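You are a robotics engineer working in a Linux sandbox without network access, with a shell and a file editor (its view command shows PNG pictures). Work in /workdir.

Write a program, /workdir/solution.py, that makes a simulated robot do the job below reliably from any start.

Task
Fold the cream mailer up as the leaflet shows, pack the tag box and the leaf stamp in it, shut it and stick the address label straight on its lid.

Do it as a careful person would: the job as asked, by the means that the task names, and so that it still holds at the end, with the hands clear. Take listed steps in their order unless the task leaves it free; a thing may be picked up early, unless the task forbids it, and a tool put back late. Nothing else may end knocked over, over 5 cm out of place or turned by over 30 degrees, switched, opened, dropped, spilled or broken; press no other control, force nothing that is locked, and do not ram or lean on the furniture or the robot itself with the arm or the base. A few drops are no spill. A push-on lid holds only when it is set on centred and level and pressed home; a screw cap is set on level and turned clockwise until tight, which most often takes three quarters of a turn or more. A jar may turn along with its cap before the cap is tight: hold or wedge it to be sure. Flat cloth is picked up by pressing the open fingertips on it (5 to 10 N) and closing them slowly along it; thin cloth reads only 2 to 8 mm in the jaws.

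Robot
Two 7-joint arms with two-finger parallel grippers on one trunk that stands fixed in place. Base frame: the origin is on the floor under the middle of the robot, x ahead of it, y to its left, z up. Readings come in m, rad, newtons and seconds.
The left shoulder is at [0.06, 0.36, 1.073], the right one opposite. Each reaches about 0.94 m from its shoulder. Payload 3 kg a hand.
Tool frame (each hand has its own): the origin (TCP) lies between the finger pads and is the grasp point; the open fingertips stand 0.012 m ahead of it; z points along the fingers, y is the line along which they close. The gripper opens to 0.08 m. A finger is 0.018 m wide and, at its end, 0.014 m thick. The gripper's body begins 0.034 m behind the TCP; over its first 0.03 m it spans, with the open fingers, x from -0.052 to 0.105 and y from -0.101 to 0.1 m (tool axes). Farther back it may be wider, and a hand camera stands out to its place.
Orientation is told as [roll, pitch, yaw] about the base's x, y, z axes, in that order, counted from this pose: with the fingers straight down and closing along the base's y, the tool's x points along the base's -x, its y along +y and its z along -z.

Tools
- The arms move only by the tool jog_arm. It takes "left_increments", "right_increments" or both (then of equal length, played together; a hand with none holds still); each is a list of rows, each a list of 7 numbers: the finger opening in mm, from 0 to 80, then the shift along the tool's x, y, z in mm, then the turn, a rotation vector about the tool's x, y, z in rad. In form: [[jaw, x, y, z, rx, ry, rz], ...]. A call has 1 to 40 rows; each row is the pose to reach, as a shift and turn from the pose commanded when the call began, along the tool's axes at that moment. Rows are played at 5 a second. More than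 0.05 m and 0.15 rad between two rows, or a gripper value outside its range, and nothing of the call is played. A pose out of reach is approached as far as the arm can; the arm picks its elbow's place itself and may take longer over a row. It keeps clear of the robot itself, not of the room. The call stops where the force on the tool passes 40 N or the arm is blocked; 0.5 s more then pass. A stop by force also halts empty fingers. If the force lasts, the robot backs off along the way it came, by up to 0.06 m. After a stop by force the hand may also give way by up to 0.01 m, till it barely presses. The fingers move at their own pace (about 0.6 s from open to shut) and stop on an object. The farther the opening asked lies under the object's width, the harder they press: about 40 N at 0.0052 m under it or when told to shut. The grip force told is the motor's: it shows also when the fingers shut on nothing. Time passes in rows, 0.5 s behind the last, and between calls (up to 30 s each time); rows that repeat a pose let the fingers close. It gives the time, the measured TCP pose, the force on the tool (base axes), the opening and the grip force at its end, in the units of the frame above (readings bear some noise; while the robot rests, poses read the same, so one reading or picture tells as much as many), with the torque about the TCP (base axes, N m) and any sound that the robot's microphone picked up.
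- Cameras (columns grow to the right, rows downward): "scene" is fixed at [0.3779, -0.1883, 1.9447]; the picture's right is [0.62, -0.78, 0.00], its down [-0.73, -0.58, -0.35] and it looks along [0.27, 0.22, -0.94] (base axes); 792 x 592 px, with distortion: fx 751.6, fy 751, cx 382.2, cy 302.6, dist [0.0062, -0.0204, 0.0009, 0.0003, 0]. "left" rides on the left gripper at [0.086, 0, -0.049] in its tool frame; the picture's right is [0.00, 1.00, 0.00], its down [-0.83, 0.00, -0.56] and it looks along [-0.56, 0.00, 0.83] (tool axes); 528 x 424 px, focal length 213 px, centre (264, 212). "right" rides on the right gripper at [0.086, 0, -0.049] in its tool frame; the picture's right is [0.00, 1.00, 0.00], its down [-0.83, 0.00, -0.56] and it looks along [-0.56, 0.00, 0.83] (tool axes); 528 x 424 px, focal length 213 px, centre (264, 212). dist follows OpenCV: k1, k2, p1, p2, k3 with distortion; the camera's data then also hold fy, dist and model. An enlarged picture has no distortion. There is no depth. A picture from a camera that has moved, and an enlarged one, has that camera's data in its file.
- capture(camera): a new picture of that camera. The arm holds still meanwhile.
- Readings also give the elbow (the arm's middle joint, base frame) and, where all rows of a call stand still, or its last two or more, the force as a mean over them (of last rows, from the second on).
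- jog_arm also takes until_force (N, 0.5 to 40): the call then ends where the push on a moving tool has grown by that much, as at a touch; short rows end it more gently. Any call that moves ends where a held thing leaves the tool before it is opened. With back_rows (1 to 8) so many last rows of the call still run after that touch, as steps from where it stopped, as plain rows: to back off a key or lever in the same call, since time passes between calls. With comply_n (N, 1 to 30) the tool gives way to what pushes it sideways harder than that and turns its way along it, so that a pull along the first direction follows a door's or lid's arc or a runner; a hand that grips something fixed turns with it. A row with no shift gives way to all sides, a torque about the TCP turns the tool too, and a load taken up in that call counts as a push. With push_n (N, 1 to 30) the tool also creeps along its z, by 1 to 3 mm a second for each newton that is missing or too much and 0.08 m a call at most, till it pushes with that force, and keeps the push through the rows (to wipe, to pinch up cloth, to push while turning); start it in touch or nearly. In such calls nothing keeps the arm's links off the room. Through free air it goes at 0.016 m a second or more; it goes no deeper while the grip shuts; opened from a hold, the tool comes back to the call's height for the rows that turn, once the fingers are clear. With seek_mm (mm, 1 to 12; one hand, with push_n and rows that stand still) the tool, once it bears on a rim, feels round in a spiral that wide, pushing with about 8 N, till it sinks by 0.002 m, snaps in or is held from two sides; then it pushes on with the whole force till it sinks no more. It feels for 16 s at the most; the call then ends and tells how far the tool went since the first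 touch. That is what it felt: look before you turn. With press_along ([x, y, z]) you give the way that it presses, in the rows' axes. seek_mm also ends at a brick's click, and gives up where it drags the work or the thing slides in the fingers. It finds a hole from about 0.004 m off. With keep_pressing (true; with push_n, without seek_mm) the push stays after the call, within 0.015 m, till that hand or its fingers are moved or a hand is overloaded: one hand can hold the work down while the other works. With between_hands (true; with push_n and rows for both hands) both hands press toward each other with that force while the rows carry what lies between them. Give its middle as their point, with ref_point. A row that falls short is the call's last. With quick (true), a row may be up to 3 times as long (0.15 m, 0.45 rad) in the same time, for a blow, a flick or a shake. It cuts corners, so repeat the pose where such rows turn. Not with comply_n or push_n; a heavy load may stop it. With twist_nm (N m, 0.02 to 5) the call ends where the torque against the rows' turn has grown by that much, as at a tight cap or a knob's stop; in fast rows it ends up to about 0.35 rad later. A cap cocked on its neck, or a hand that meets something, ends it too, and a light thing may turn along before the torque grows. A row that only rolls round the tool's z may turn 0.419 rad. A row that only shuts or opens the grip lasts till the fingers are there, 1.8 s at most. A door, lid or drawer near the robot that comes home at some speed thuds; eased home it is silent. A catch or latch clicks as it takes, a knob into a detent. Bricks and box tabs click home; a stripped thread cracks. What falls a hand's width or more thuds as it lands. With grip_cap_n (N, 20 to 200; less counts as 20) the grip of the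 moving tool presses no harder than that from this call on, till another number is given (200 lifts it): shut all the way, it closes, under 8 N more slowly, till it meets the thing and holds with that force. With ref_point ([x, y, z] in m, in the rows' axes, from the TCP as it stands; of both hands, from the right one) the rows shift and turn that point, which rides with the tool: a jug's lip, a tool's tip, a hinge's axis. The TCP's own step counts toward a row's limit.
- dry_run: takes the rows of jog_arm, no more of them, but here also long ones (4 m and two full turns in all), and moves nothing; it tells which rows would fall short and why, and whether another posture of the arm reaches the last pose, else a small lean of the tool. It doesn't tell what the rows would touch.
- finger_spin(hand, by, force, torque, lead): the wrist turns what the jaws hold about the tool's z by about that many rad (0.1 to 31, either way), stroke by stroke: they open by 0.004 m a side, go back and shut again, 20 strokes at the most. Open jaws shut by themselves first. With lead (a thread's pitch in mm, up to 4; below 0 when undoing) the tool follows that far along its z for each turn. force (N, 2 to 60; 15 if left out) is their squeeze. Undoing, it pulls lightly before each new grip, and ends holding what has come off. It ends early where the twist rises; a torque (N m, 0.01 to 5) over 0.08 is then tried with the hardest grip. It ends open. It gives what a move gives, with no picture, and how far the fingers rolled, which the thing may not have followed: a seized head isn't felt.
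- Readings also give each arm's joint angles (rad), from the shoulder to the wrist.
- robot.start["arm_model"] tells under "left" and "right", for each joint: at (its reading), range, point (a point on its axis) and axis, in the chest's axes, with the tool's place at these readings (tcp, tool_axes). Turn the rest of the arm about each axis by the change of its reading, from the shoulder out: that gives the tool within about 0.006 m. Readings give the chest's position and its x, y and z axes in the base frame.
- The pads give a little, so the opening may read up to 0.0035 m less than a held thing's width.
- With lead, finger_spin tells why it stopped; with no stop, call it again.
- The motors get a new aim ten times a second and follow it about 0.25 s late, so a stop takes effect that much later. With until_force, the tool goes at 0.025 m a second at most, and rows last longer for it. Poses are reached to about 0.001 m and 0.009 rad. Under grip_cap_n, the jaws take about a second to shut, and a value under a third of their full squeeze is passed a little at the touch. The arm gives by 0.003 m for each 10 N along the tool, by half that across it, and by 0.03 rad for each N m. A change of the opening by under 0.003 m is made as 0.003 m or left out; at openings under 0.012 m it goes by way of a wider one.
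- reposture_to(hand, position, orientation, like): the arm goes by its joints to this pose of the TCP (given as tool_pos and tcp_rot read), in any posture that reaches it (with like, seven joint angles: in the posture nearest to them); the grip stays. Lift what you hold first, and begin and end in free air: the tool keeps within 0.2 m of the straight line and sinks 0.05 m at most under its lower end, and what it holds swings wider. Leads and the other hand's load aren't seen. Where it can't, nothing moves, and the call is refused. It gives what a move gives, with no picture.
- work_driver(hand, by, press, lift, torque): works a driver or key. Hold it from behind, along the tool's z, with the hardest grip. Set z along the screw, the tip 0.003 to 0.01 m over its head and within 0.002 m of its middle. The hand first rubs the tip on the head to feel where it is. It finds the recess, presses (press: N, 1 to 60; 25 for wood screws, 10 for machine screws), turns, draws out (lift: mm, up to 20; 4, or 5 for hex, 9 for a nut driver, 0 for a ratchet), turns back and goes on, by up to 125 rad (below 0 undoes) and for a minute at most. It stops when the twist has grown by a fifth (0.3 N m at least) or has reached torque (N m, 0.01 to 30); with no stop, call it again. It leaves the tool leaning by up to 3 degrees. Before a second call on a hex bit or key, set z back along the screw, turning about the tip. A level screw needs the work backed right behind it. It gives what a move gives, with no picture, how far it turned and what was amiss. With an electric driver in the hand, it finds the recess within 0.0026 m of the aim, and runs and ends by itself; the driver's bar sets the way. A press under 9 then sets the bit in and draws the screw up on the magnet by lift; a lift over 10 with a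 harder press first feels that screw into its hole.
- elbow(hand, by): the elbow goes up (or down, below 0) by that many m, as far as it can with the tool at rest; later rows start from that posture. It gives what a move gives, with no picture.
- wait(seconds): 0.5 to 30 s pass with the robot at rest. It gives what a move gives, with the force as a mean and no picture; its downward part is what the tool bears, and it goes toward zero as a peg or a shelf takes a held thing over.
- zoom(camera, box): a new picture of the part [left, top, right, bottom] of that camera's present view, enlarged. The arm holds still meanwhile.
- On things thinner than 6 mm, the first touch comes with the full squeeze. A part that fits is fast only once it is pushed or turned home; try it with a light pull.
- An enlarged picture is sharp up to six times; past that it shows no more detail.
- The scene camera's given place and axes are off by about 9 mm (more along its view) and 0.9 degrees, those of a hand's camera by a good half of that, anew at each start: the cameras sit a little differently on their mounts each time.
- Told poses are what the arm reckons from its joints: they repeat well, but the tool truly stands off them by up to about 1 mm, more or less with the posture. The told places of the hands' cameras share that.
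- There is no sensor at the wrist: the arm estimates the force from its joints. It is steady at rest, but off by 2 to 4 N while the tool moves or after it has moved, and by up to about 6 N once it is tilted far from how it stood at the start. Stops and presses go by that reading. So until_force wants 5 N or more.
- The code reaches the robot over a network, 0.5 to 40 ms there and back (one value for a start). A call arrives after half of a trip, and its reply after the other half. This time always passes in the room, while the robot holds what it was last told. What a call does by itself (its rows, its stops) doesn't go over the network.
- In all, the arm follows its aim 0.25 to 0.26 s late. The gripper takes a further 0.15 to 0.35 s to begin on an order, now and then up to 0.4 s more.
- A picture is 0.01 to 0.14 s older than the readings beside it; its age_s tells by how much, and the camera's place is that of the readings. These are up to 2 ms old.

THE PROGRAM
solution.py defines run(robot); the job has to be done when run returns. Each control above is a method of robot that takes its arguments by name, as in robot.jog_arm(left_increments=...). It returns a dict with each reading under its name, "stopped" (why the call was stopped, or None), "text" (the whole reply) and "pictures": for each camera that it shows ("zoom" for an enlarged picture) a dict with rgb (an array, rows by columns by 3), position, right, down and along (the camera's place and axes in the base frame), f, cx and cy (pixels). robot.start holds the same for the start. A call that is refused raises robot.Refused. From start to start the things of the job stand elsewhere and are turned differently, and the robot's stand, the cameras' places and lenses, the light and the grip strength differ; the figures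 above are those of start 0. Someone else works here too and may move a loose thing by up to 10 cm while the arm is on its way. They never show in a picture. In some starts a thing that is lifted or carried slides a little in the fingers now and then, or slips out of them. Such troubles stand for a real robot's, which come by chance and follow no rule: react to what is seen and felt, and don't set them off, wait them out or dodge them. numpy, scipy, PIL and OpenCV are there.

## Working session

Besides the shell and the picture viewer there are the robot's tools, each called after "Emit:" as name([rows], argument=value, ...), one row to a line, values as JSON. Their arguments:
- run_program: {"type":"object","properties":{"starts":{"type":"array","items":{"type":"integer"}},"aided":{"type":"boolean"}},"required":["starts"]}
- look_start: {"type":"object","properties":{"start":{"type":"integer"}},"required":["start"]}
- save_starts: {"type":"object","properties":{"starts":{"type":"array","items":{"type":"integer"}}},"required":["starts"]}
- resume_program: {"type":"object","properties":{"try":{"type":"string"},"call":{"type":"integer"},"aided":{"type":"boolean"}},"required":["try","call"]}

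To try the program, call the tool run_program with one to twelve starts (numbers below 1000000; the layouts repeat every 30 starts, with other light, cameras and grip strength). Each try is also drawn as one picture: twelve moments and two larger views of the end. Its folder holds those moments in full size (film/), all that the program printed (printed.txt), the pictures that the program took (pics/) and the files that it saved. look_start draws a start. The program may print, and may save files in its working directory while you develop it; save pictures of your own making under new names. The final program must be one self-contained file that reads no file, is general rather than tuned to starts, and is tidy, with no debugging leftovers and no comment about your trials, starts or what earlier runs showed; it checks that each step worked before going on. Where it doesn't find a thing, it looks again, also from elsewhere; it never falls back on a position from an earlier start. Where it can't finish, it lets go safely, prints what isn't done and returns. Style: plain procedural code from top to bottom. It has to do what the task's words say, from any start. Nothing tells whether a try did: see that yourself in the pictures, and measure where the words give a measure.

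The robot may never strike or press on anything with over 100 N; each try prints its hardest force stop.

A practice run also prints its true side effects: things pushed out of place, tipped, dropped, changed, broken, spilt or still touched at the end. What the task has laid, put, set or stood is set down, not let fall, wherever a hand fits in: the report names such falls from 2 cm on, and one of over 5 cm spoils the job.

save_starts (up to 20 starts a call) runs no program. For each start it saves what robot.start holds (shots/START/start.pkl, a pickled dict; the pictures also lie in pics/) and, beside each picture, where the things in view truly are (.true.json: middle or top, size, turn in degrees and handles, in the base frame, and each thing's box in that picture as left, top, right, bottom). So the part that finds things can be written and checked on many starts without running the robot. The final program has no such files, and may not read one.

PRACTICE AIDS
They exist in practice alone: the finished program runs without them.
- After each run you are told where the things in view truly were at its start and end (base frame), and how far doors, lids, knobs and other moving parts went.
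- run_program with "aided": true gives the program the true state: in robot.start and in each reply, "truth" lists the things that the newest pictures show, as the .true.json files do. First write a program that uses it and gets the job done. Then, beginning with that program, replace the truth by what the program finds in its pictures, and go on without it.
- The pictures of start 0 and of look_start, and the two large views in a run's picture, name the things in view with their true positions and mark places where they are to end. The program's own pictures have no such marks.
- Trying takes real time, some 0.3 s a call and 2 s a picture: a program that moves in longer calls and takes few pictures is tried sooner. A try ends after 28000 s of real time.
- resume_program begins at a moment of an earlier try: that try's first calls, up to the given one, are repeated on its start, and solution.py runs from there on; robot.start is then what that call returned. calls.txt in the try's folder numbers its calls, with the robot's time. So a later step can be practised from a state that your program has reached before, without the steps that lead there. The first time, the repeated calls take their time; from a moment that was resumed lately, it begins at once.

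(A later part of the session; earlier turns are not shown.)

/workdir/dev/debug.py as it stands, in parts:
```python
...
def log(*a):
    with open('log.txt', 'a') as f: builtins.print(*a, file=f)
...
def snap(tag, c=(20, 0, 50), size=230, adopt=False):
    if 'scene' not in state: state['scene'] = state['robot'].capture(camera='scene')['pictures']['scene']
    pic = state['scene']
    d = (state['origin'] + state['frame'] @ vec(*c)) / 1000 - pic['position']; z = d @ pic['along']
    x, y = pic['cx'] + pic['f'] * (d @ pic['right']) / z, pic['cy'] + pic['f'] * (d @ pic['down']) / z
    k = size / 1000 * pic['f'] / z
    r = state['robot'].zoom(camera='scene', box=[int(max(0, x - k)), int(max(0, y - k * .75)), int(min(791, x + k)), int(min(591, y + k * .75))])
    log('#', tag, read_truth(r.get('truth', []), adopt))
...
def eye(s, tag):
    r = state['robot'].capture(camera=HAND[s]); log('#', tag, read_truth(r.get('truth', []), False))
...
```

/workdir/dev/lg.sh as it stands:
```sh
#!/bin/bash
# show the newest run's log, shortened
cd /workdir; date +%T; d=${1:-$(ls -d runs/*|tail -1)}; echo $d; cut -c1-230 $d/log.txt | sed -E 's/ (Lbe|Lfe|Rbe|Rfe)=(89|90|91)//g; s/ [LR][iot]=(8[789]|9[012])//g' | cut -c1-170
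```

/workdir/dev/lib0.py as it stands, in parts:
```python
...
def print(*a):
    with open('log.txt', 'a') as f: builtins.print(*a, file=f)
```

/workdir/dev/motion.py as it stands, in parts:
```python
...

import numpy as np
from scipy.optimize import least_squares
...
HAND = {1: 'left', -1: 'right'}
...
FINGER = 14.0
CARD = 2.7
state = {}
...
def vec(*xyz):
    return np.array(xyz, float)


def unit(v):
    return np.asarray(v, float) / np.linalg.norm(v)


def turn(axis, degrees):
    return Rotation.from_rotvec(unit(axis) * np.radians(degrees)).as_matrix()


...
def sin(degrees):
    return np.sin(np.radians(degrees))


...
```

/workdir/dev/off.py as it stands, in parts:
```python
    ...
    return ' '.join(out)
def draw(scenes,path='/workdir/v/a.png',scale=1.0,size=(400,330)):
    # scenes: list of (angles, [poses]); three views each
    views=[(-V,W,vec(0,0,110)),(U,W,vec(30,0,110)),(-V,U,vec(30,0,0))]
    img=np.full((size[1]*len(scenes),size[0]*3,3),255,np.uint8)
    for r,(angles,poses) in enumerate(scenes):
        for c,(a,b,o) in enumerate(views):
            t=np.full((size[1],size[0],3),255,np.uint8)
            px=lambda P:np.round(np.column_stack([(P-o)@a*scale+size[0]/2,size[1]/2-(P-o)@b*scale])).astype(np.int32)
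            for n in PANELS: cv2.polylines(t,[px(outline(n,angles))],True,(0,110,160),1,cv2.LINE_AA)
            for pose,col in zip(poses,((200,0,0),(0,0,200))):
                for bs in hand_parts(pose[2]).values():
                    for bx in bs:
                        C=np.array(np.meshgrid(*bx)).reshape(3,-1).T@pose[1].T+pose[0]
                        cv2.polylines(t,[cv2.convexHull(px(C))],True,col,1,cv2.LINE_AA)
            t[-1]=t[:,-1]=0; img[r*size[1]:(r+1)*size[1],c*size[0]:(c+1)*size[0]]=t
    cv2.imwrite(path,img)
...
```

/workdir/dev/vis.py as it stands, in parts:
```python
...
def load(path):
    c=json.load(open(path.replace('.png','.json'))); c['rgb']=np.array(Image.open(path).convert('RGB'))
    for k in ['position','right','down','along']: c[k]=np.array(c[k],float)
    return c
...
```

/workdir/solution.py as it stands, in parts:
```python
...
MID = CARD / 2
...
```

Emit:
run_program(starts=[29], aided=true)

```text
start 29: the program ran to its end; ended at 59 s after 68 calls; force stops 2, the hardest at 40 N; side effects: none; picture: runs/054_start29/film.png
truly, at the start (base frame, m): cream mailer middle [0.652, 0.299, 0.741], turned -60.0 degrees; tag box middle [0.614, -0.077, 0.757], turned -4.0 degrees; cream mailer inside top [0.656, 0.301, 0.743], turned -60.0 degrees; leaf stamp middle [0.607, -0.176, 0.758], turned -90.0 degrees; address label middle [0.741, -0.136, 0.824], turned -94.0 degrees; cream mailer front wall middle [0.576, 0.255, 0.741], turned to 0.0 degrees (shut 90.0, open 0.0); cream mailer left front ear middle [0.519, 0.357, 0.741], turned to -0.0 degrees (shut 90.0, open 0.0); cream mailer right front ear middle [0.635, 0.155, 0.741], turned to -0.0 degrees (shut 90.0, open 0.0); cream mailer left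 outer wall middle [0.591, 0.406, 0.741], turned to -0.0 degrees (shut 90.0, open 0.0); brown project board middle [0.705, -0.133, 0.744], turned -94.0 degrees; cream mailer right outer wall middle [0.714, 0.193, 0.741], turned to -0.0 degrees (shut 90.0, open 0.0); cream mailer left wall top middle [0.575, 0.435, 0.741], turned to 0.0 degrees (shut 90.0, open 0.0); cream mailer back wall middle [0.729, 0.344, 0.741], turned to -0.0 degrees (shut 90.0, open 0.0); cream mailer right wall top middle [0.73, 0.164, 0.741], turned to 0.0 degrees (shut 90.0, open 0.0); cream mailer left inner wall middle [0.559, 0.463, 0.741], turned to 0.0 degrees (shut 90.0, open 0.0); cream mailer left back ear middle [0.67, 0.444, 0.741], turned to 0.0 degrees (shut 90.0, open 0.0)
truly, at the end (base frame, m): cream mailer middle [0.651, 0.265, 0.741], turned -59.0 degrees; tag box middle [0.614, -0.077, 0.757], turned -4.0 degrees; cream mailer inside top [0.654, 0.267, 0.743], turned -59.0 degrees; leaf stamp middle [0.607, -0.176, 0.758], turned -90.0 degrees; address label middle [0.741, -0.136, 0.824], turned -94.0 degrees; cream mailer back wall middle [0.727, 0.311, 0.741], turned to 0.0 degrees (shut 90.0, open 0.0); cream mailer right outer wall middle [0.714, 0.16, 0.742], turned to 0.0 degrees (shut 90.0, open 0.0); cream mailer front wall middle [0.575, 0.22, 0.742], turned to 0.1 degrees (shut 90.0, open 0.0); cream mailer right back ear middle [0.785, 0.21, 0.742], turned to 0.1 degrees (shut 90.0, open 0.0); cream mailer left outer wall middle [0.588, 0.371, 0.742], turned to 0.0 degrees (shut 90.0, open 0.0); cream mailer left back ear middle [0.667, 0.41, 0.742], turned to 0.1 degrees (shut 90.0, open 0.0); cream mailer lid middle [0.802, 0.355, 0.742], turned to 0.0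 degrees (shut 90.0, open 0.0); cream mailer right wall top middle [0.73, 0.131, 0.742], turned to 0.0 degrees (shut 90.0, open 0.0); cream mailer right front ear middle [0.635, 0.121, 0.742], turned to 0.0 degrees (shut 90.0, open 0.0); cream mailer left wall top middle [0.571, 0.4, 0.742], turned to 0.0 degrees (shut 90.0, open 0.0); cream mailer left front ear middle [0.517, 0.321, 0.742], turned to 0.0 degrees (shut 90.0, open 0.0)
truly, parts that move: cream mailer front wall turns from 90 (shut) to 0 (open) degrees: 0 at the start, 0 to 0.1 on the way, 0.1 at the end; cream mailer left front ear turns from 90 (shut) to 0 (open) degrees: -0 at the start, -0 to -0 on the way, 0 at the end; cream mailer right front ear turns from 90 (shut) to 0 (open) degrees: -0 at the start, -0 to -0 on the way, 0 at the end; cream mailer left outer wall turns from 90 (shut) to 0 (open) degrees: -0 at the start, -0 to -0 on the way, 0 at the end; cream mailer right outer wall turns from 90 (shut) to 0 (open) degrees: -0 at the start, -0 to -0 on the way, 0 at the end; cream mailer left wall top turns from 90 (shut) to 0 (open) degrees: 0 at the start, 0 to 0 on the way, 0 at the end; cream mailer back wall turns from 90 (shut) to 0 (open) degrees: -0 at the start, -0 to -0 on the way, 0 at the end; cream mailer right wall top turns from 90 (shut) to 0 (open) degrees: 0 at the start, 0 to 0 on the way, 0 at the end
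```

```bash
cd /workdir && dev/lg.sh | grep -A1 -B3 "^# after" | grep -v "^--" | cut -c1-120
```

```text
  t10 L[30  0 15] e[ 0.1 -0.1  2.3] F[-1  1  9]
  t12 L[ 1  0 15] e[ 1.2 -0.3  2.3] F[5 1 7]
  t13 L[-1  0 31]
# after closed x slow[-30.   0.   0.] d[-19.4  -1.5] dyaw -0.6 z0 tilt 0 
# before closed x fast d[-19.4  -1.5] dyaw -0.6 z0 tilt 0 
  t16 L[30  0 15] e[ 0.2 -0.4  2.5] F[-2  4  7]
  t17 L[ 1  0 15] e[ 1.5 -0.   2.5] F[4 0 7]
  t18 L[-1  0 30]
# after closed x fast[-30.   0.   0.] d[-17.5  -0.5] dyaw 0.8 z0 tilt 0 
# before open x d[-17.5  -0.5] dyaw 0.8 z0 tilt 0 
  t23 L[30  0 15] e[0.  0.3 4.2] F[-3  4 14] j70.0
  t25 L[ 30 -17  15] e[ 0.1 13.3  4.5] j69.7 stopped in row 7 (left hand): force 40 N
  t26 L[ 31 -16  33] j69.7
# after open x[  0. -30.   0.] d[  1.  -12.2] dyaw 0.0 z0 tilt 0 
# before open x light d[  1.  -12.2] dyaw 0.0 z0 tilt 0 
  t29 L[31  0 15] e[ 0.9 -0.1  2. ] F[0 1 6] j69.7
  t31 L[ 31 -30  15] e[1.2 0.5 2. ] F[-1  5  8] j69.7
  t32 L[ 30 -30  31] j69.7
# after open x light[  0. -30.   0.] d[  0.1 -11.7] dyaw 0.3 z1 tilt 0 
# before open y light d[  0.1 -11.7] dyaw 0.3 z1 tilt 0 
  t35 L[30  0 15] e[ 0.1 -0.1  2. ] j69.7 stopped in row 2 (left hand): force 40 N
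  t36 L[11  0 15] j69.7
  t37 L[10  0 33] j69.7
# after open y light[-20.   0.   0.] d[0. 0.] dyaw -0.3 z0 tilt 0 
# before single lean x d[0. 0.] dyaw -0.3 z0 tilt 0 
  t42 L[30 -9 18] e[ 0.5 -0.4  3.4] F[-2  2  8]
  t44 L[50 -9 18] e[ 0.1 -0.1  3.1] F[-5  1 11]
  t45 L[51 -9 32]
# after single lean x[20.  0.  0.] d[15.6 -1. ] dyaw 0.3 z1 tilt 0 
# before lean about y, trailing d[15.6 -1. ] dyaw 0.3 z1 tilt 0 
  t50 L[31 -3 17] e[ 0.6 -0.5  4.1] F[-2  3 10] j59.9
  t52 L[31 25 17] e[ 0.6 -2.2  4.3] F[ 0 -4  7] j60.2
  t53 L[30 27 30] j60.2
# after lean about y, trailing[ 0. 30.  0.] d[ 1.4 20.1] dyaw -0.4 z0 tilt 0 
# before lean about y, leading d[ 1.4 20.1] dyaw -0.4 z0 tilt 0 
  t56 L[31 -3 17] e[ 0.7 -0.4  4.1] F[-4  4 11] j59.9
  t58 L[ 31 -31  17] e[1.3 1.4 4.4] F[ 1  6 10] j60.2
  t59 L[ 30 -33  31] j60.2
# after lean about y, leading[  0. -30.   0.] d[  0.8 -22.5] dyaw 0.7 z0 tilt 0 
```

```bash
cd /workdir
cat > dev/looks.py <<'E'
import pickle, numpy as np, cv2
def looks(run):
    out=[]
    with open(f'/workdir/runs/{run}/looks.pkl','rb') as f:
        while True:
            try: out.append(pickle.load(f))
            except EOFError: return out
def sheet(imgs, cols, width, path='/workdir/v/a.png', tags=None):
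    ims=[cv2.resize(i,(width,int(i.shape[0]*width/i.shape[1])),interpolation=cv2.INTER_AREA if i.shape[1]>width else cv2.INTER_CUBIC).copy() for i in imgs]
    h=max(i.shape[0] for i in ims); S=np.zeros((h*((len(ims)+cols-1)//cols),width*cols,3),np.uint8)
    for k,i in enumerate(ims):
        if i.ndim==2: i=np.dstack([i]*3)
        if tags: cv2.putText(i,str(tags[k]),(3,14),0,.45,(0,0,0),3); cv2.putText(i,str(tags[k]),(3,14),0,.45,(255,255,0),1)
        S[k//cols*h:k//cols*h+i.shape[0],k%cols*width:(k%cols+1)*width]=i
    cv2.imwrite(path,S[...,::-1])
E
python3 - <<'E'
import sys; sys.path.insert(0,'/workdir/dev')
from looks import *
L=looks('053_start2'); print(len(L)); print({k:(v if k!='rgb' else v.shape) for k,v in L[0]['picture'].items()})
T=[f"{k} {l['kind']} {l['s']} {l['names']}" for k,l in enumerate(L)]
sheet([l['picture']['rgb'] for l in L[:20]],5,390,'/workdir/v/a.png',T[:20])
sheet([l['picture']['rgb'] for l in L[20:]],5,390,'/workdir/v/b.png',T[20:])
E
```

```text
42
{'position': array([0.5016, 0.2006, 1.2093]), 'right': array([0.0048, 1.    , 0.0047]), 'down': array([ 0.8974, -0.0064,  0.4411]), 'along': array([ 0.4411,  0.0021, -0.8975]), 'f': 212.7, 'cx': 264.0, 'cy': 212.0, 'age_s': 0.027, 'rgb': (424, 528, 3)}
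```

View /workdir/v/a.png

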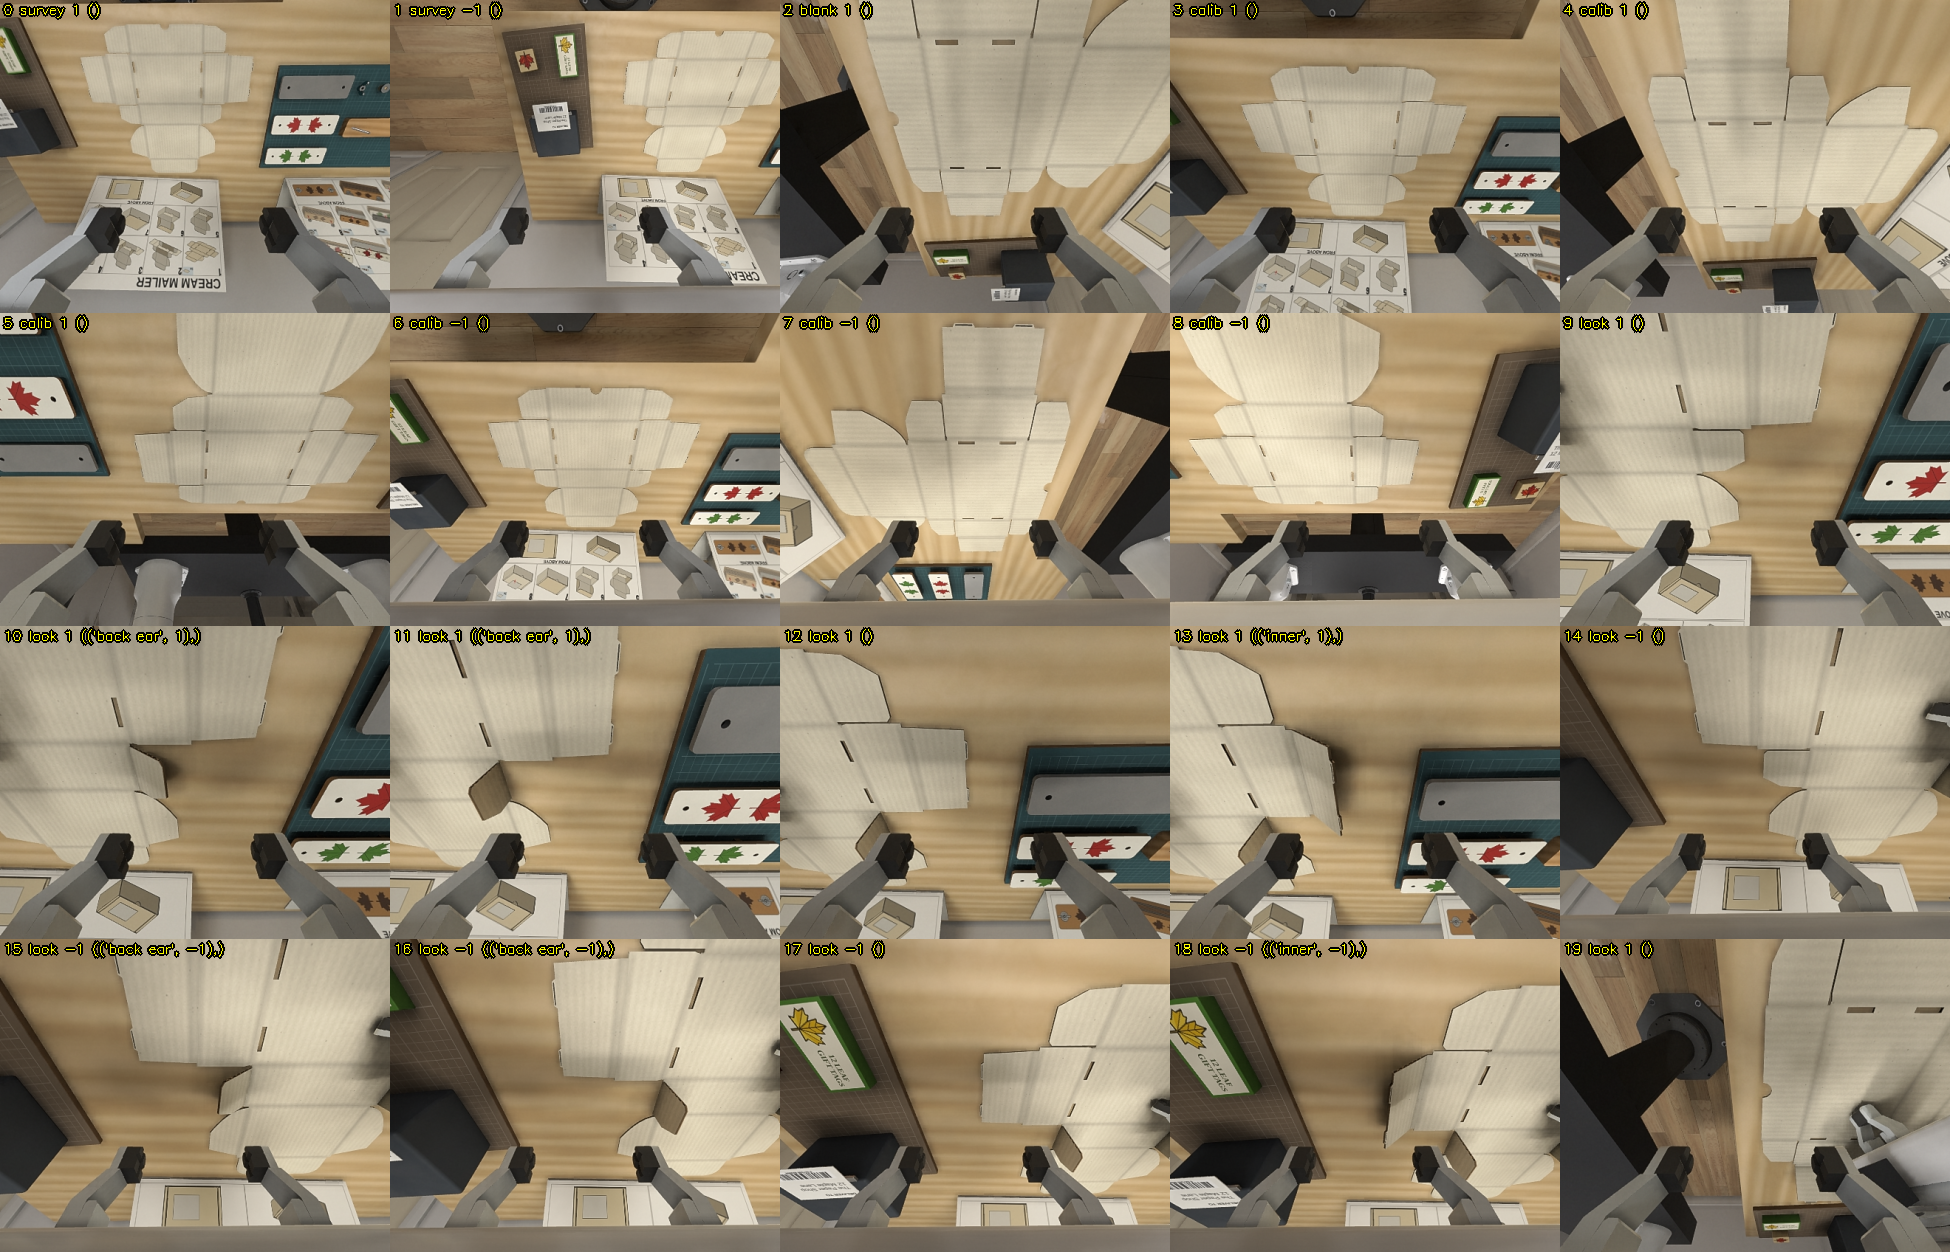

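View /workdir/v/b.png

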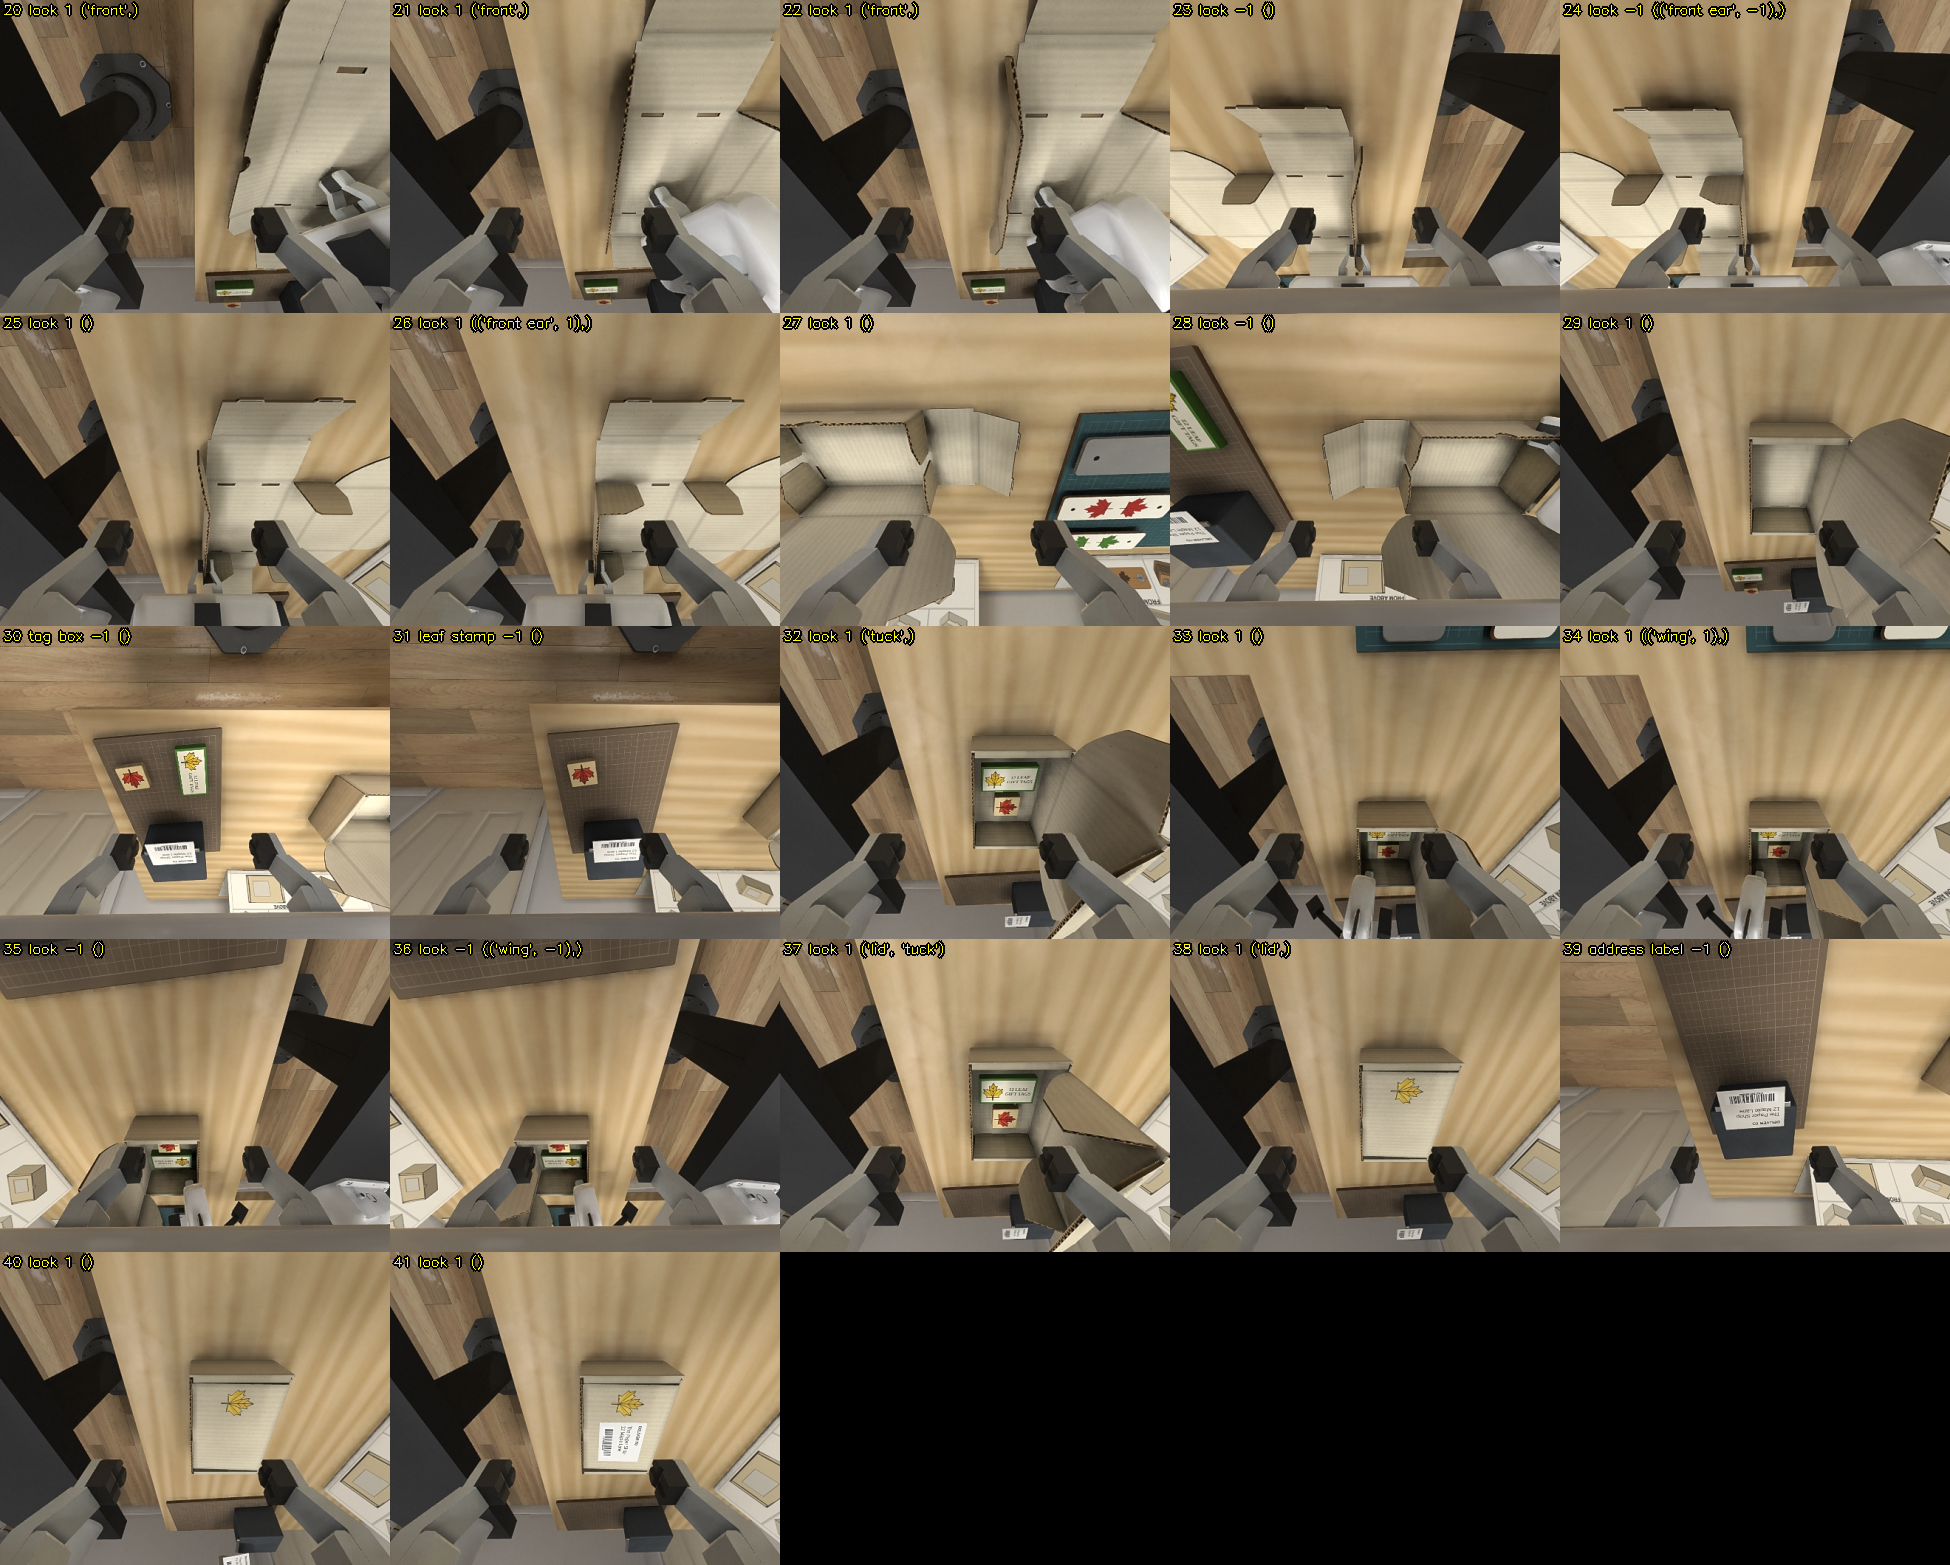

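```bash
cd /workdir && cp dev/model.py dev/model_old.py && cat > dev/model.py <<'E'


# ---------------------------------------------------------------- the mailer's panels
# Each panel: its parent, a point of its crease, the way it points when flat, and its outline (u, v).

def mirrored(half):
    return half + [(u, -v) for u, v in reversed(half)]


def mailer_panels():
    panels = {
        'base': (None, None, None, mirrored([(-59, 93), (59, 93)])),
        'front': ('base', (-59, 0), -U, mirrored([(-108, 0), (-111, 7), (-118, 10), (-118, 90), (-59, 90)])),
        'back': ('base', (59, 0), U, mirrored([(59, 90), (118, 90)])),
        'lid': ('back', (118, 0), U, mirrored([(118, 82.6), (233, 82.6)])),
        'tuck': ('lid', (233, 0), U, mirrored([(233, 77.6), (268, 77.6), (280.7, 72.3), (286, 59.6)])),
    }
    ear = [(62, 90), (116.5, 90), (114.5, 121), (101, 146), (66, 146)]
    wing = [(120.5, 82.6), (226, 82.6), (224, 112), (209, 132.4), (169, 132.4), (147, 121), (131, 104)]
    inner = [(56, 159), (53.5, 217), (42, 217), (42, 220), (20, 220), (20, 217)]
    for s in HAND:
        panels['front ear', s] = 'front', (0, s * 90), s * V, [(-u, s * v) for u, v in ear]
        panels['back ear', s] = 'back', (0, s * 90), s * V, [(u, s * v) for u, v in ear]
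        panels['wing', s] = 'lid', (0, s * 82.6), s * V, [(u, s * v) for u, v in wing]
        panels['outer', s] = 'base', (0, s * 93), s * V, [(-60.6, s * 93), (-60.6, s * 152), (60.6, s * 152), (60.6, s * 93)]
        panels['top', s] = ('outer', s), (0, s * 152), s * V, [(-56, s * 152), (-56, s * 159), (56, s * 159), (56, s * 152)]
        panels['inner', s] = ('top', s), (0, s * 159), s * V, [(u, s * v) for u, v in inner] + [(-u, s * v) for u, v in reversed(inner)]
    return panels


def rectangle(length, width, centre=(0, 0)):
    return np.array([(-1, -1), (1, -1), (1, 1), (-1, 1)]) * vec(length, width) / 2 + centre


def along_outline(corners, spacing, hole=False):
    """Points spread along an outline and its direction at each, running with the material on the left."""
    corners = np.array([(u, v, 0.0) for u, v in corners])
    if (np.cross(corners, np.roll(corners, -1, 0))[:, 2].sum() < 0) != hole:
        corners = corners[::-1]
    points, tangents = [], []
    for a, b in zip(corners, np.roll(corners, -1, 0)):
        count = int(np.linalg.norm(b - a) / spacing + 0.3)
        points += [a + (b - a) * (k + 0.5) / count for k in range(count)]
        tangents += [unit(b - a)] * count if count else []
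    return np.array(points), np.array(tangents)


def blank_map():
    """The flat blank at half a millimetre a cell, each cell holding its panel's number, or -1."""
    cells = np.full((1200, 1200), -1, np.int32)
    for number, panel in enumerate(PANELS.values()):
        cv2.fillPoly(cells, [np.round(32 * (np.array(panel[3])[:, ::-1] + 300)).astype(np.int32)], number, shift=4)
    return cells


def panel_at(flat_points):
    cell = np.clip(np.round(2 * (flat_points[:, :2] + 300)), 0, 1199).astype(int)
    return BLANK[cell[:, 0], cell[:, 1]]


def blank_edges():
    """Points on all outlines and slots: place, direction, panel, and the flap whose crease it is (or -1)."""
    outlines = [along_outline(panel[3], 5) for panel in PANELS.values()]
    owners = list(range(len(PANELS))) + [0] * 4
    outlines += [along_outline(rectangle(25, 4.5, centre), 5, hole=True) for centre in rectangle(63, 174.5)]
    points, tangents = (np.vstack(part) for part in zip(*outlines))
    owner = np.repeat(owners, [len(part) for part, _ in outlines])
    beyond = panel_at(points + 0.8 * np.cross(tangents, W))
    return points, tangents, owner, np.where((beyond < 0) | (beyond == owner), -1, np.maximum(owner, beyond))


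def panel_poses(origin, frame, angles):
    """For each panel, the turn and the shift that take points of the flat blank into the room."""
    poses = {None: (frame, origin)}
    for name, (parent, crease, out, _) in PANELS.items():
        spin, shift = poses[parent]
        if angles.get(name):
            pivot, fold = vec(*crease, MID), turn(np.cross(out, W), angles[name])
            spin, shift = spin @ fold, shift + spin @ (pivot - fold @ pivot)
        poses[name] = spin, shift
    return (np.array(part) for part in zip(*(poses[name] for name in PANELS)))


def mailer_edges(eye, origin, frame, angles):
    """The edges of the faces turned to a camera: points, directions, and 1 where the face is the brighter side."""
    points, tangents, owner, crease = EDGES
    spins, shifts = panel_poses(origin, frame, angles)
    eyes = np.einsum('pij,pi->pj', spins, eye - shifts)[owner]
    side, outward = np.sign(eyes[:, 2] - MID)[:, None], np.cross(tangents, W)
    bend = np.array([angles.get(name, 0.0) for name in PANELS] + [0.0])[crease][:, None]
    flat = points + MID * (1 + side) * W - MID * side * sin(bend) * outward
    cut_shows = (crease < 0) & (((eyes - points) * outward).sum(1) > 0)
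    lit = (crease < 0) & (side[:, 0] * spins[owner, 2, 2] > 0.9)
    return np.einsum('nij,nj->ni', spins[owner], flat) + shifts[owner], np.einsum('nij,nj->ni', spins[owner], side * tangents), 1.0 * (cut_shows | lit)


def edges_in_sight(eye, points, origin, frame, angles):
    """Which of the mailer's edges show: no other panel hides them, and they are no flat crease."""
    _, _, owner, crease = EDGES
    shows = np.array([angles.get(name, 0.0) for name in PANELS] + [90.0])[crease] > 55
    for number, (spin, shift) in enumerate(zip(*panel_poses(origin, frame, angles))):
        near, far = (points - shift) @ spin - MID * W, (eye - shift) @ spin - MID * W
        part = near[:, 2] / (near[:, 2] - far[2] + 1e-9)
        shows &= (owner == number) | (part <= 0) | (part > 1) | (panel_at(near + part[:, None] * (far - near)) != number)
    return shows


PANELS = mailer_panels()
BLANK = blank_map()
EDGES = blank_edges()
E
cat >> dev/model_dev.py <<'E'
def folded(name, points, angles):
    spins, shifts = panel_poses(np.zeros(3), np.eye(3), angles); k = list(PANELS).index(name)
    return np.asarray(points, float) @ spins[k].T + shifts[k]
def outline(name, angles, height=MID):
    return folded(name, [(u, v, height) for u, v in PANELS[name][3]], angles)
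E
sed -i 's/^import numpy as np$/import cv2\nimport numpy as np/; s/^CARD = 2.7$/CARD = 2.7\nMID = CARD \/ 2/' dev/motion.py
cat > dev/see.py <<'E'


# ---------------------------------------------------------------- finding edges in pictures
# Edges are (points, directions, signs); the sign is 1 where the left side is the brighter, -1 the darker, else 0.

def as_view(s, picture):
    axes = np.column_stack([picture[name] for name in ('right', 'down', 'along')])
    colour = np.log(picture['rgb'].astype(np.float32) + 12)
    shades = np.dstack([colour.mean(2), 1.5 * (colour[..., 2] - colour[..., 0])])
    slopes = {}
    for blur in (0.8, 1.6, 3.0):
        smooth = cv2.GaussianBlur(shades, (0, 0), blur)
        slopes[blur] = 2.5 * (blur + 0.3) * np.dstack(np.gradient(smooth, axis=(1, 0)))
    view = dict(hand=s, eye=1000 * np.array(picture['position']), axes=axes, f=picture['f'], centre=vec(picture['cx'], picture['cy']), colour=colour, slopes=slopes)
    return remounted(view, state['mount'][s])


def take_view(s):
    return as_view(s, state['robot'].capture(camera=HAND[s])['pictures'][HAND[s]])


def remounted(view, change):
    """The view with its camera shifted (mm) and turned (degrees) in its own axes."""
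    spin = Rotation.from_rotvec(np.radians(change[3:])).as_matrix()
    return dict(view, eye=view['eye'] + view['axes'] @ change[:3], axes=view['axes'] @ spin)


def project(view, points):
    seen = (points - view['eye']) @ view['axes']
    return view['centre'] + view['f'] * seen[..., :2] / np.maximum(seen[..., 2:], 1.0)


def in_picture(view, pixels):
    """Pixels inside the picture and above the rows that the hand's own fingers fill."""
    return (pixels.min(-1) > 3) & (pixels[..., 0] < view['colour'].shape[1] - 4) & (pixels[..., 1] < view['centre'][1] + 0.25 * view['f'])


def sample(image, pixels):
    pixels = pixels.astype(np.float32)
    return cv2.remap(image, pixels[..., 0], pixels[..., 1], cv2.INTER_LINEAR)


def edge_pixels(view, points, tangents):
    """Where edges show in a picture, and their outward normals there."""
    pixels = project(view, points)
    step = project(view, points + tangents) - pixels
    return pixels, step[..., ::-1] * vec(-1, 1) / (np.linalg.norm(step, axis=-1, keepdims=True) + 1e-9)


def contrast(view, pixels, normals, signs, blur):
    """How strongly the picture changes across an edge, less what it changes along it."""
    slopes = sample(view['slopes'][blur], pixels)
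    across = -slopes[..., :2] * normals[..., :1] - slopes[..., 2:] * normals[..., 1:]
    along = slopes[..., :2] * normals[..., 1:] - slopes[..., 2:] * normals[..., :1]
    strength = np.where(signs == 0, np.hypot(across[..., 0], across[..., 1]), signs * (across[..., 0] + 0.7 * across[..., 1]))
    return np.maximum(strength - np.hypot(along[..., 0], along[..., 1]), 0.0)


def support(view, points, tangents, signs, blur):
    """For each edge point, about 0.6 on a clear edge, -0.3 on a plain surface and 0 out of sight."""
    pixels, normals = edge_pixels(view, points, tangents)
    strength = contrast(view, pixels, normals, signs, blur)
    return in_picture(view, pixels) * (strength / (strength + 0.12) - 0.3)


def best_place(sights, pivot, reach, step, swing, blur):
    """Try shifts over the table and turns about a pivot; return those with which the edges fit their views best."""
    offsets = [np.arange(-r, r + step / 2, step) for r in np.broadcast_to(reach, 2)]
    shifts = np.stack(np.meshgrid(*offsets, [0.0]), -1).reshape(-1, 1, 3)
    best = -np.inf, None, None
    for angle in np.linspace(-swing, swing, 2 * int(swing / (0.6 * step)) + 1):
        spin = turn(W, angle)
        scores = sum(support(view, (points - pivot) @ spin.T + pivot + shifts, tangents @ spin.T, signs, blur).sum(1) for view, (points, tangents, signs) in sights)
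        if scores.max() > best[0]:
            best = scores.max(), shifts[scores.argmax(), 0], angle
    return best[1:]


def refine(sights_for, spread, values=None):
    """Find the values with which the model's edges lie on the pictures' edges; also return the share that do.

    sights_for(values) gives (view, edges) pairs, and `spread` tells how far from zero each value is expected.
    """
    spread = np.asarray(spread, float)
    values = np.zeros(len(spread)) if values is None else values
    for reach in (4.0, 3.0, 2.0, 2.0, 1.5):
        nudged = [sights_for(values + 0.02 * row) for row in np.diag(spread)]
        offsets, slopes, gaps, weights = np.arange(-reach, reach + 0.1, 0.25), [], [], []
        for k, (view, (points, tangents, signs)) in enumerate(sights_for(values)):
            pixels, normals = edge_pixels(view, points, tangents)
            seen = in_picture(view, pixels)
            strength = contrast(view, pixels + offsets[:, None, None] * normals, normals, signs, 0.8)
            peak = (strength * np.exp(-(offsets[:, None] / (2 * reach)) ** 2)).argmax(0)
            clear = (peak > 0) & (peak < len(offsets) - 1) & (strength.max(0) > 0.06)
            slopes.append(np.array([((project(other[k][0], other[k][1][0]) - pixels) * normals).sum(1) / 0.02 for other in nudged]).T[seen])
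            gaps.append(offsets[peak][seen])
            weights.append((clear * strength.max(0) / (strength.max(0) + 0.12))[seen])
        slopes, gaps, weights = np.vstack(slopes), np.hstack(gaps), np.hstack(weights)
        change = np.zeros(len(spread))
        for _ in range(6):
            trust = 0.3 * weights / (1 + ((gaps - slopes @ change) / (0.35 * reach)) ** 2)
            change = np.linalg.solve(slopes.T * trust @ slopes + np.eye(len(spread)), slopes.T @ (trust * gaps) - values / spread)
        values = values + change * spread
    return values, ((weights > 0) & (np.abs(gaps) < 1.3)).sum() / max(len(gaps), 20)


# ---------------------------------------------------------------- finding the mailer

def mailer_sight(view, origin, frame, angles, shows=None):
    edges = mailer_edges(view['eye'], origin, frame, angles)
    if shows is None:
        shows = edges_in_sight(view['eye'], edges[0], origin, frame, angles)
    return view, [part[shows] for part in edges]


def shown_edges(view):
    pose = state['origin'], state['frame'], state['angles']
    return edges_in_sight(view['eye'], mailer_edges(view['eye'], *pose)[0], *pose)


def shift_mailer(shift, angle):
    state.update(origin=state['origin'] + shift, frame=turn(W, angle) @ state['frame'])


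def search_mailer(views, reach, step, swing, blur, without=()):
    """Search the table around the present estimate, leaving out the flaps whose angle is in doubt."""
    known = ~np.isin(EDGES[2], [list(PANELS).index(name) for name in without])
    known &= np.arange(len(known)) % max(1, round(step / 1.5)) == 0
    sights = [mailer_sight(view, state['origin'], state['frame'], state['angles'], shown_edges(view) & known) for view in views]
    shift_mailer(*best_place(sights, state['origin'], reach, step, swing, blur))


def search_angle(view, name, low, high):
    def score(angle):
        points, tangents, signs = mailer_sight(view, state['origin'], state['frame'], {**state['angles'], name: angle})[1]
        return support(view, points[None], tangents, signs, 0.8).sum()

    state['angles'][name] = max(np.arange(low, high + 0.1, 1.0), key=score)


def refine_mailer(views, calibrate=False):
    """Fit the mailer's place and its bent creases closely, with `calibrate` the cameras' mounts too; return how well it fits."""
    bent = [name for name, angle in state['angles'].items() if angle]
    shows = [shown_edges(view) for view in views]

    def angles(values):
        return {name: state['angles'][name] + change for name, change in zip(bent, values[3:])}

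    def mounts(values):
        return dict(zip(HAND, values[-12:].reshape(2, 6) if calibrate else np.zeros((2, 6))))

    def sights(values):
        origin, frame = state['origin'] + vec(*values[:2], 0), turn(W, values[2]) @ state['frame']
        return [mailer_sight(remounted(view, mounts(values)[view['hand']]), origin, frame, angles(values), shown) for view, shown in zip(views, shows)]

    values, share = refine(sights, [4, 4, 2] + [2] * len(bent) + [6, 6, 6, 0.6, 0.6, 0.6] * 2 * calibrate)
    shift_mailer(vec(*values[:2], 0), values[2])
    state['angles'].update(angles(values))
    for s, change in mounts(values).items():
        state['mount'][s] = state['mount'][s] + change
    return share
E
cat > dev/tv.py <<'E'
import sys, time; sys.path.insert(0,'/workdir/dev')
from looks import *
for f in ('motion','model','model_dev','see'): exec(open(f'/workdir/dev/{f}.py').read())
np.set_printoptions(precision=1, suppress=True, linewidth=200)
state['mount']={s:np.zeros(6) for s in HAND}
def truth(l): state.update(origin=l['origin'].copy(), frame=l['frame'].copy(), angles={k:(v if abs(v)>1.5 else 0) for k,v in l['angles'].items()})
def err(l):
    d=l['frame'].T@(state['origin']-l['origin']); R=l['frame'].T@state['frame']; return vec(d[0],d[1],np.degrees(np.arctan2(R[1,0],R[0,0])))
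def overlay(l,view,k=2,sights=None):
    im=cv2.resize(l['picture']['rgb'],None,fx=k,fy=k,interpolation=cv2.INTER_CUBIC)
    P,T,S=sights or mailer_sight(view,state['origin'],state['frame'],state['angles'])[1]
    px=project(view,P)
    for p,s in zip(px,S):
        if np.abs(p).max()<2000: cv2.circle(im,tuple(np.round(((p+.5)*k-.5)*8).astype(int).tolist()),8,(255,0,0) if s else (0,0,255),-1,cv2.LINE_AA,3)
    return im[:290*k]
E
python3 - <<'E'
exec(open('/workdir/dev/tv.py').read())
L=looks('053_start2'); C=[l for l in L if l['kind'] in('calib','survey','blank')]
truth(C[0]); t=time.time()
for it in range(3):
    views=[as_view(l['s'],l['picture']) for l in C]
    sh=refine_mailer(views,True); print(sh,err(C[0]),state['mount'],time.time()-t)
for l in C:
    truth(l); v=as_view(l['s'],l['picture']); sh=refine_mailer([v]); print(l['kind'],l['s'],round(sh,2),err(l))
ims=[]
for k,l in enumerate(L):
    if l['kind']!='look': continue
    truth(l); v=as_view(l['s'],l['picture']); t=time.time(); sh=refine_mailer([v]); print(k,l['names'],round(sh,2),err(l),{n:round(state['angles'][n]-l['angles'][n],1) for n in l['names']},round(time.time()-t,2))
    if k in (13,27,37,38): ims.append(overlay(l,v))
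sheet(ims,2,1000)
E
```

```text
0.943700547778454 [-0.3  1.  -0. ] {1: array([ 1.9,  3.9,  5.1,  0.2,  0. , -0.1]), -1: array([  0.5,  -4.6, -17.5,  -0.3,   0.5,   0.1])} 0.5186266899108887
0.9428223844282239 [-0.3  1.   0. ] {1: array([ 1.9,  4.1,  5.2,  0.2,  0. , -0.1]), -1: array([  0.4,  -4.9, -17.6,  -0.4,   0.5,   0.1])} 1.026958703994751
0.9431265206812652 [-0.3  1.   0. ] {1: array([ 1.9,  4.1,  5.2,  0.2,  0. , -0.1]), -1: array([  0.4,  -4.9, -17.6,  -0.4,   0.5,   0.1])} 1.4218831062316895
survey 1 0.94 [-0.2  0.5  0. ]
survey -1 0.95 [-0.4  2.1 -0. ]
blank 1 0.95 [-0.4  0.9  0.1]
calib 1 0.96 [-0.6  0.5 -0. ]
calib 1 0.93 [0.2 0.1 0.1]
calib 1 0.97 [-0.4  0.4  0. ]
calib -1 0.94 [ 0.   1.8 -0. ]
calib -1 0.93 [ 0.   1.2 -0.1]
calib -1 0.94 [-0.1  1.7  0. ]
9 () 0.92 [-0.9  0.3  0.1] {} 0.01
10 (('back ear', 1),) 0.9 [-1.6  0.4  0. ] {('back ear', 1): np.float64(-0.4)} 0.02
11 (('back ear', 1),) 0.93 [-1.2  0.1  0.2] {('back ear', 1): np.float64(-0.9)} 0.01
12 () 0.85 [-0.2  0.2  0.5] {} 0.02
13 (('inner', 1),) 0.86 [0.2 0.1 0.4] {('inner', 1): np.float64(-0.0)} 0.02
14 () 0.95 [-1.7  1.8  0.1] {} 0.02
15 (('back ear', -1),) 0.94 [-2.4  2.3  0.3] {('back ear', -1): np.float64(-0.2)} 0.02
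16 (('back ear', -1),) 0.88 [-2.4  2.2  0.4] {('back ear', -1): np.float64(-0.9)} 0.02
17 () 0.88 [-1.3  3.   0.2] {} 0.02
18 (('inner', -1),) 0.9 [-1.1  3.2 -0.2] {('inner', -1): np.float64(0.5)} 0.02
19 () 0.94 [-0.2  2.  -0.1] {} 0.02
20 ('front',) 0.98 [0.2 1.4 0.2] {'front': np.float64(-0.6)} 0.03
21 ('front',) 0.86 [-0.7  2.   0.1] {'front': np.float64(0.1)} 0.03
22 ('front',) 0.9 [0.2 1.6 0.7] {'front': np.float64(0.1)} 0.03
23 () 0.95 [-0.2  1.8 -0.1] {} 0.03
24 (('front ear', -1),) 0.96 [-0.8  1.7  0.1] {('front ear', -1): np.float64(0.2)} 0.03
25 () 0.9 [0.4 1.1 0.3] {} 0.04
26 (('front ear', 1),) 0.91 [-0.6  1.1 -0.1] {('front ear', 1): np.float64(0.4)} 0.04
27 () 0.91 [-1.1  0.3  0.2] {} 0.04
28 () 0.94 [-1.2  2.5  0.2] {} 0.05
29 () 0.92 [-1.1  1.2 -0.4] {} 0.06
32 ('tuck',) 0.91 [-1.3  1.8  0.4] {'tuck': np.float64(0.0)} 0.07
33 () 1.0 [-0.1  1.1  0.4] {} 0.07
34 (('wing', 1),) 0.98 [0.7 0.5 0.1] {('wing', 1): np.float64(0.0)} 0.07
35 () 1.0 [ 0.2  1.3 -0.3] {} 0.07
36 (('wing', -1),) 1.0 [0.2 1.1 0.1] {('wing', -1): np.float64(0.0)} 0.09
37 ('lid', 'tuck') 0.88 [-1.1  1.1  0.4] {'lid': 0.7, 'tuck': np.float64(0.0)} 0.08
38 ('lid',) 0.94 [0.6 0.9 0.6] {'lid': np.float64(-0.8)} 0.08
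40 () 0.93 [0.  2.3 0.3] {} 0.08
41 () 0.97 [-0.9  2.2  0. ] {} 0.08
```

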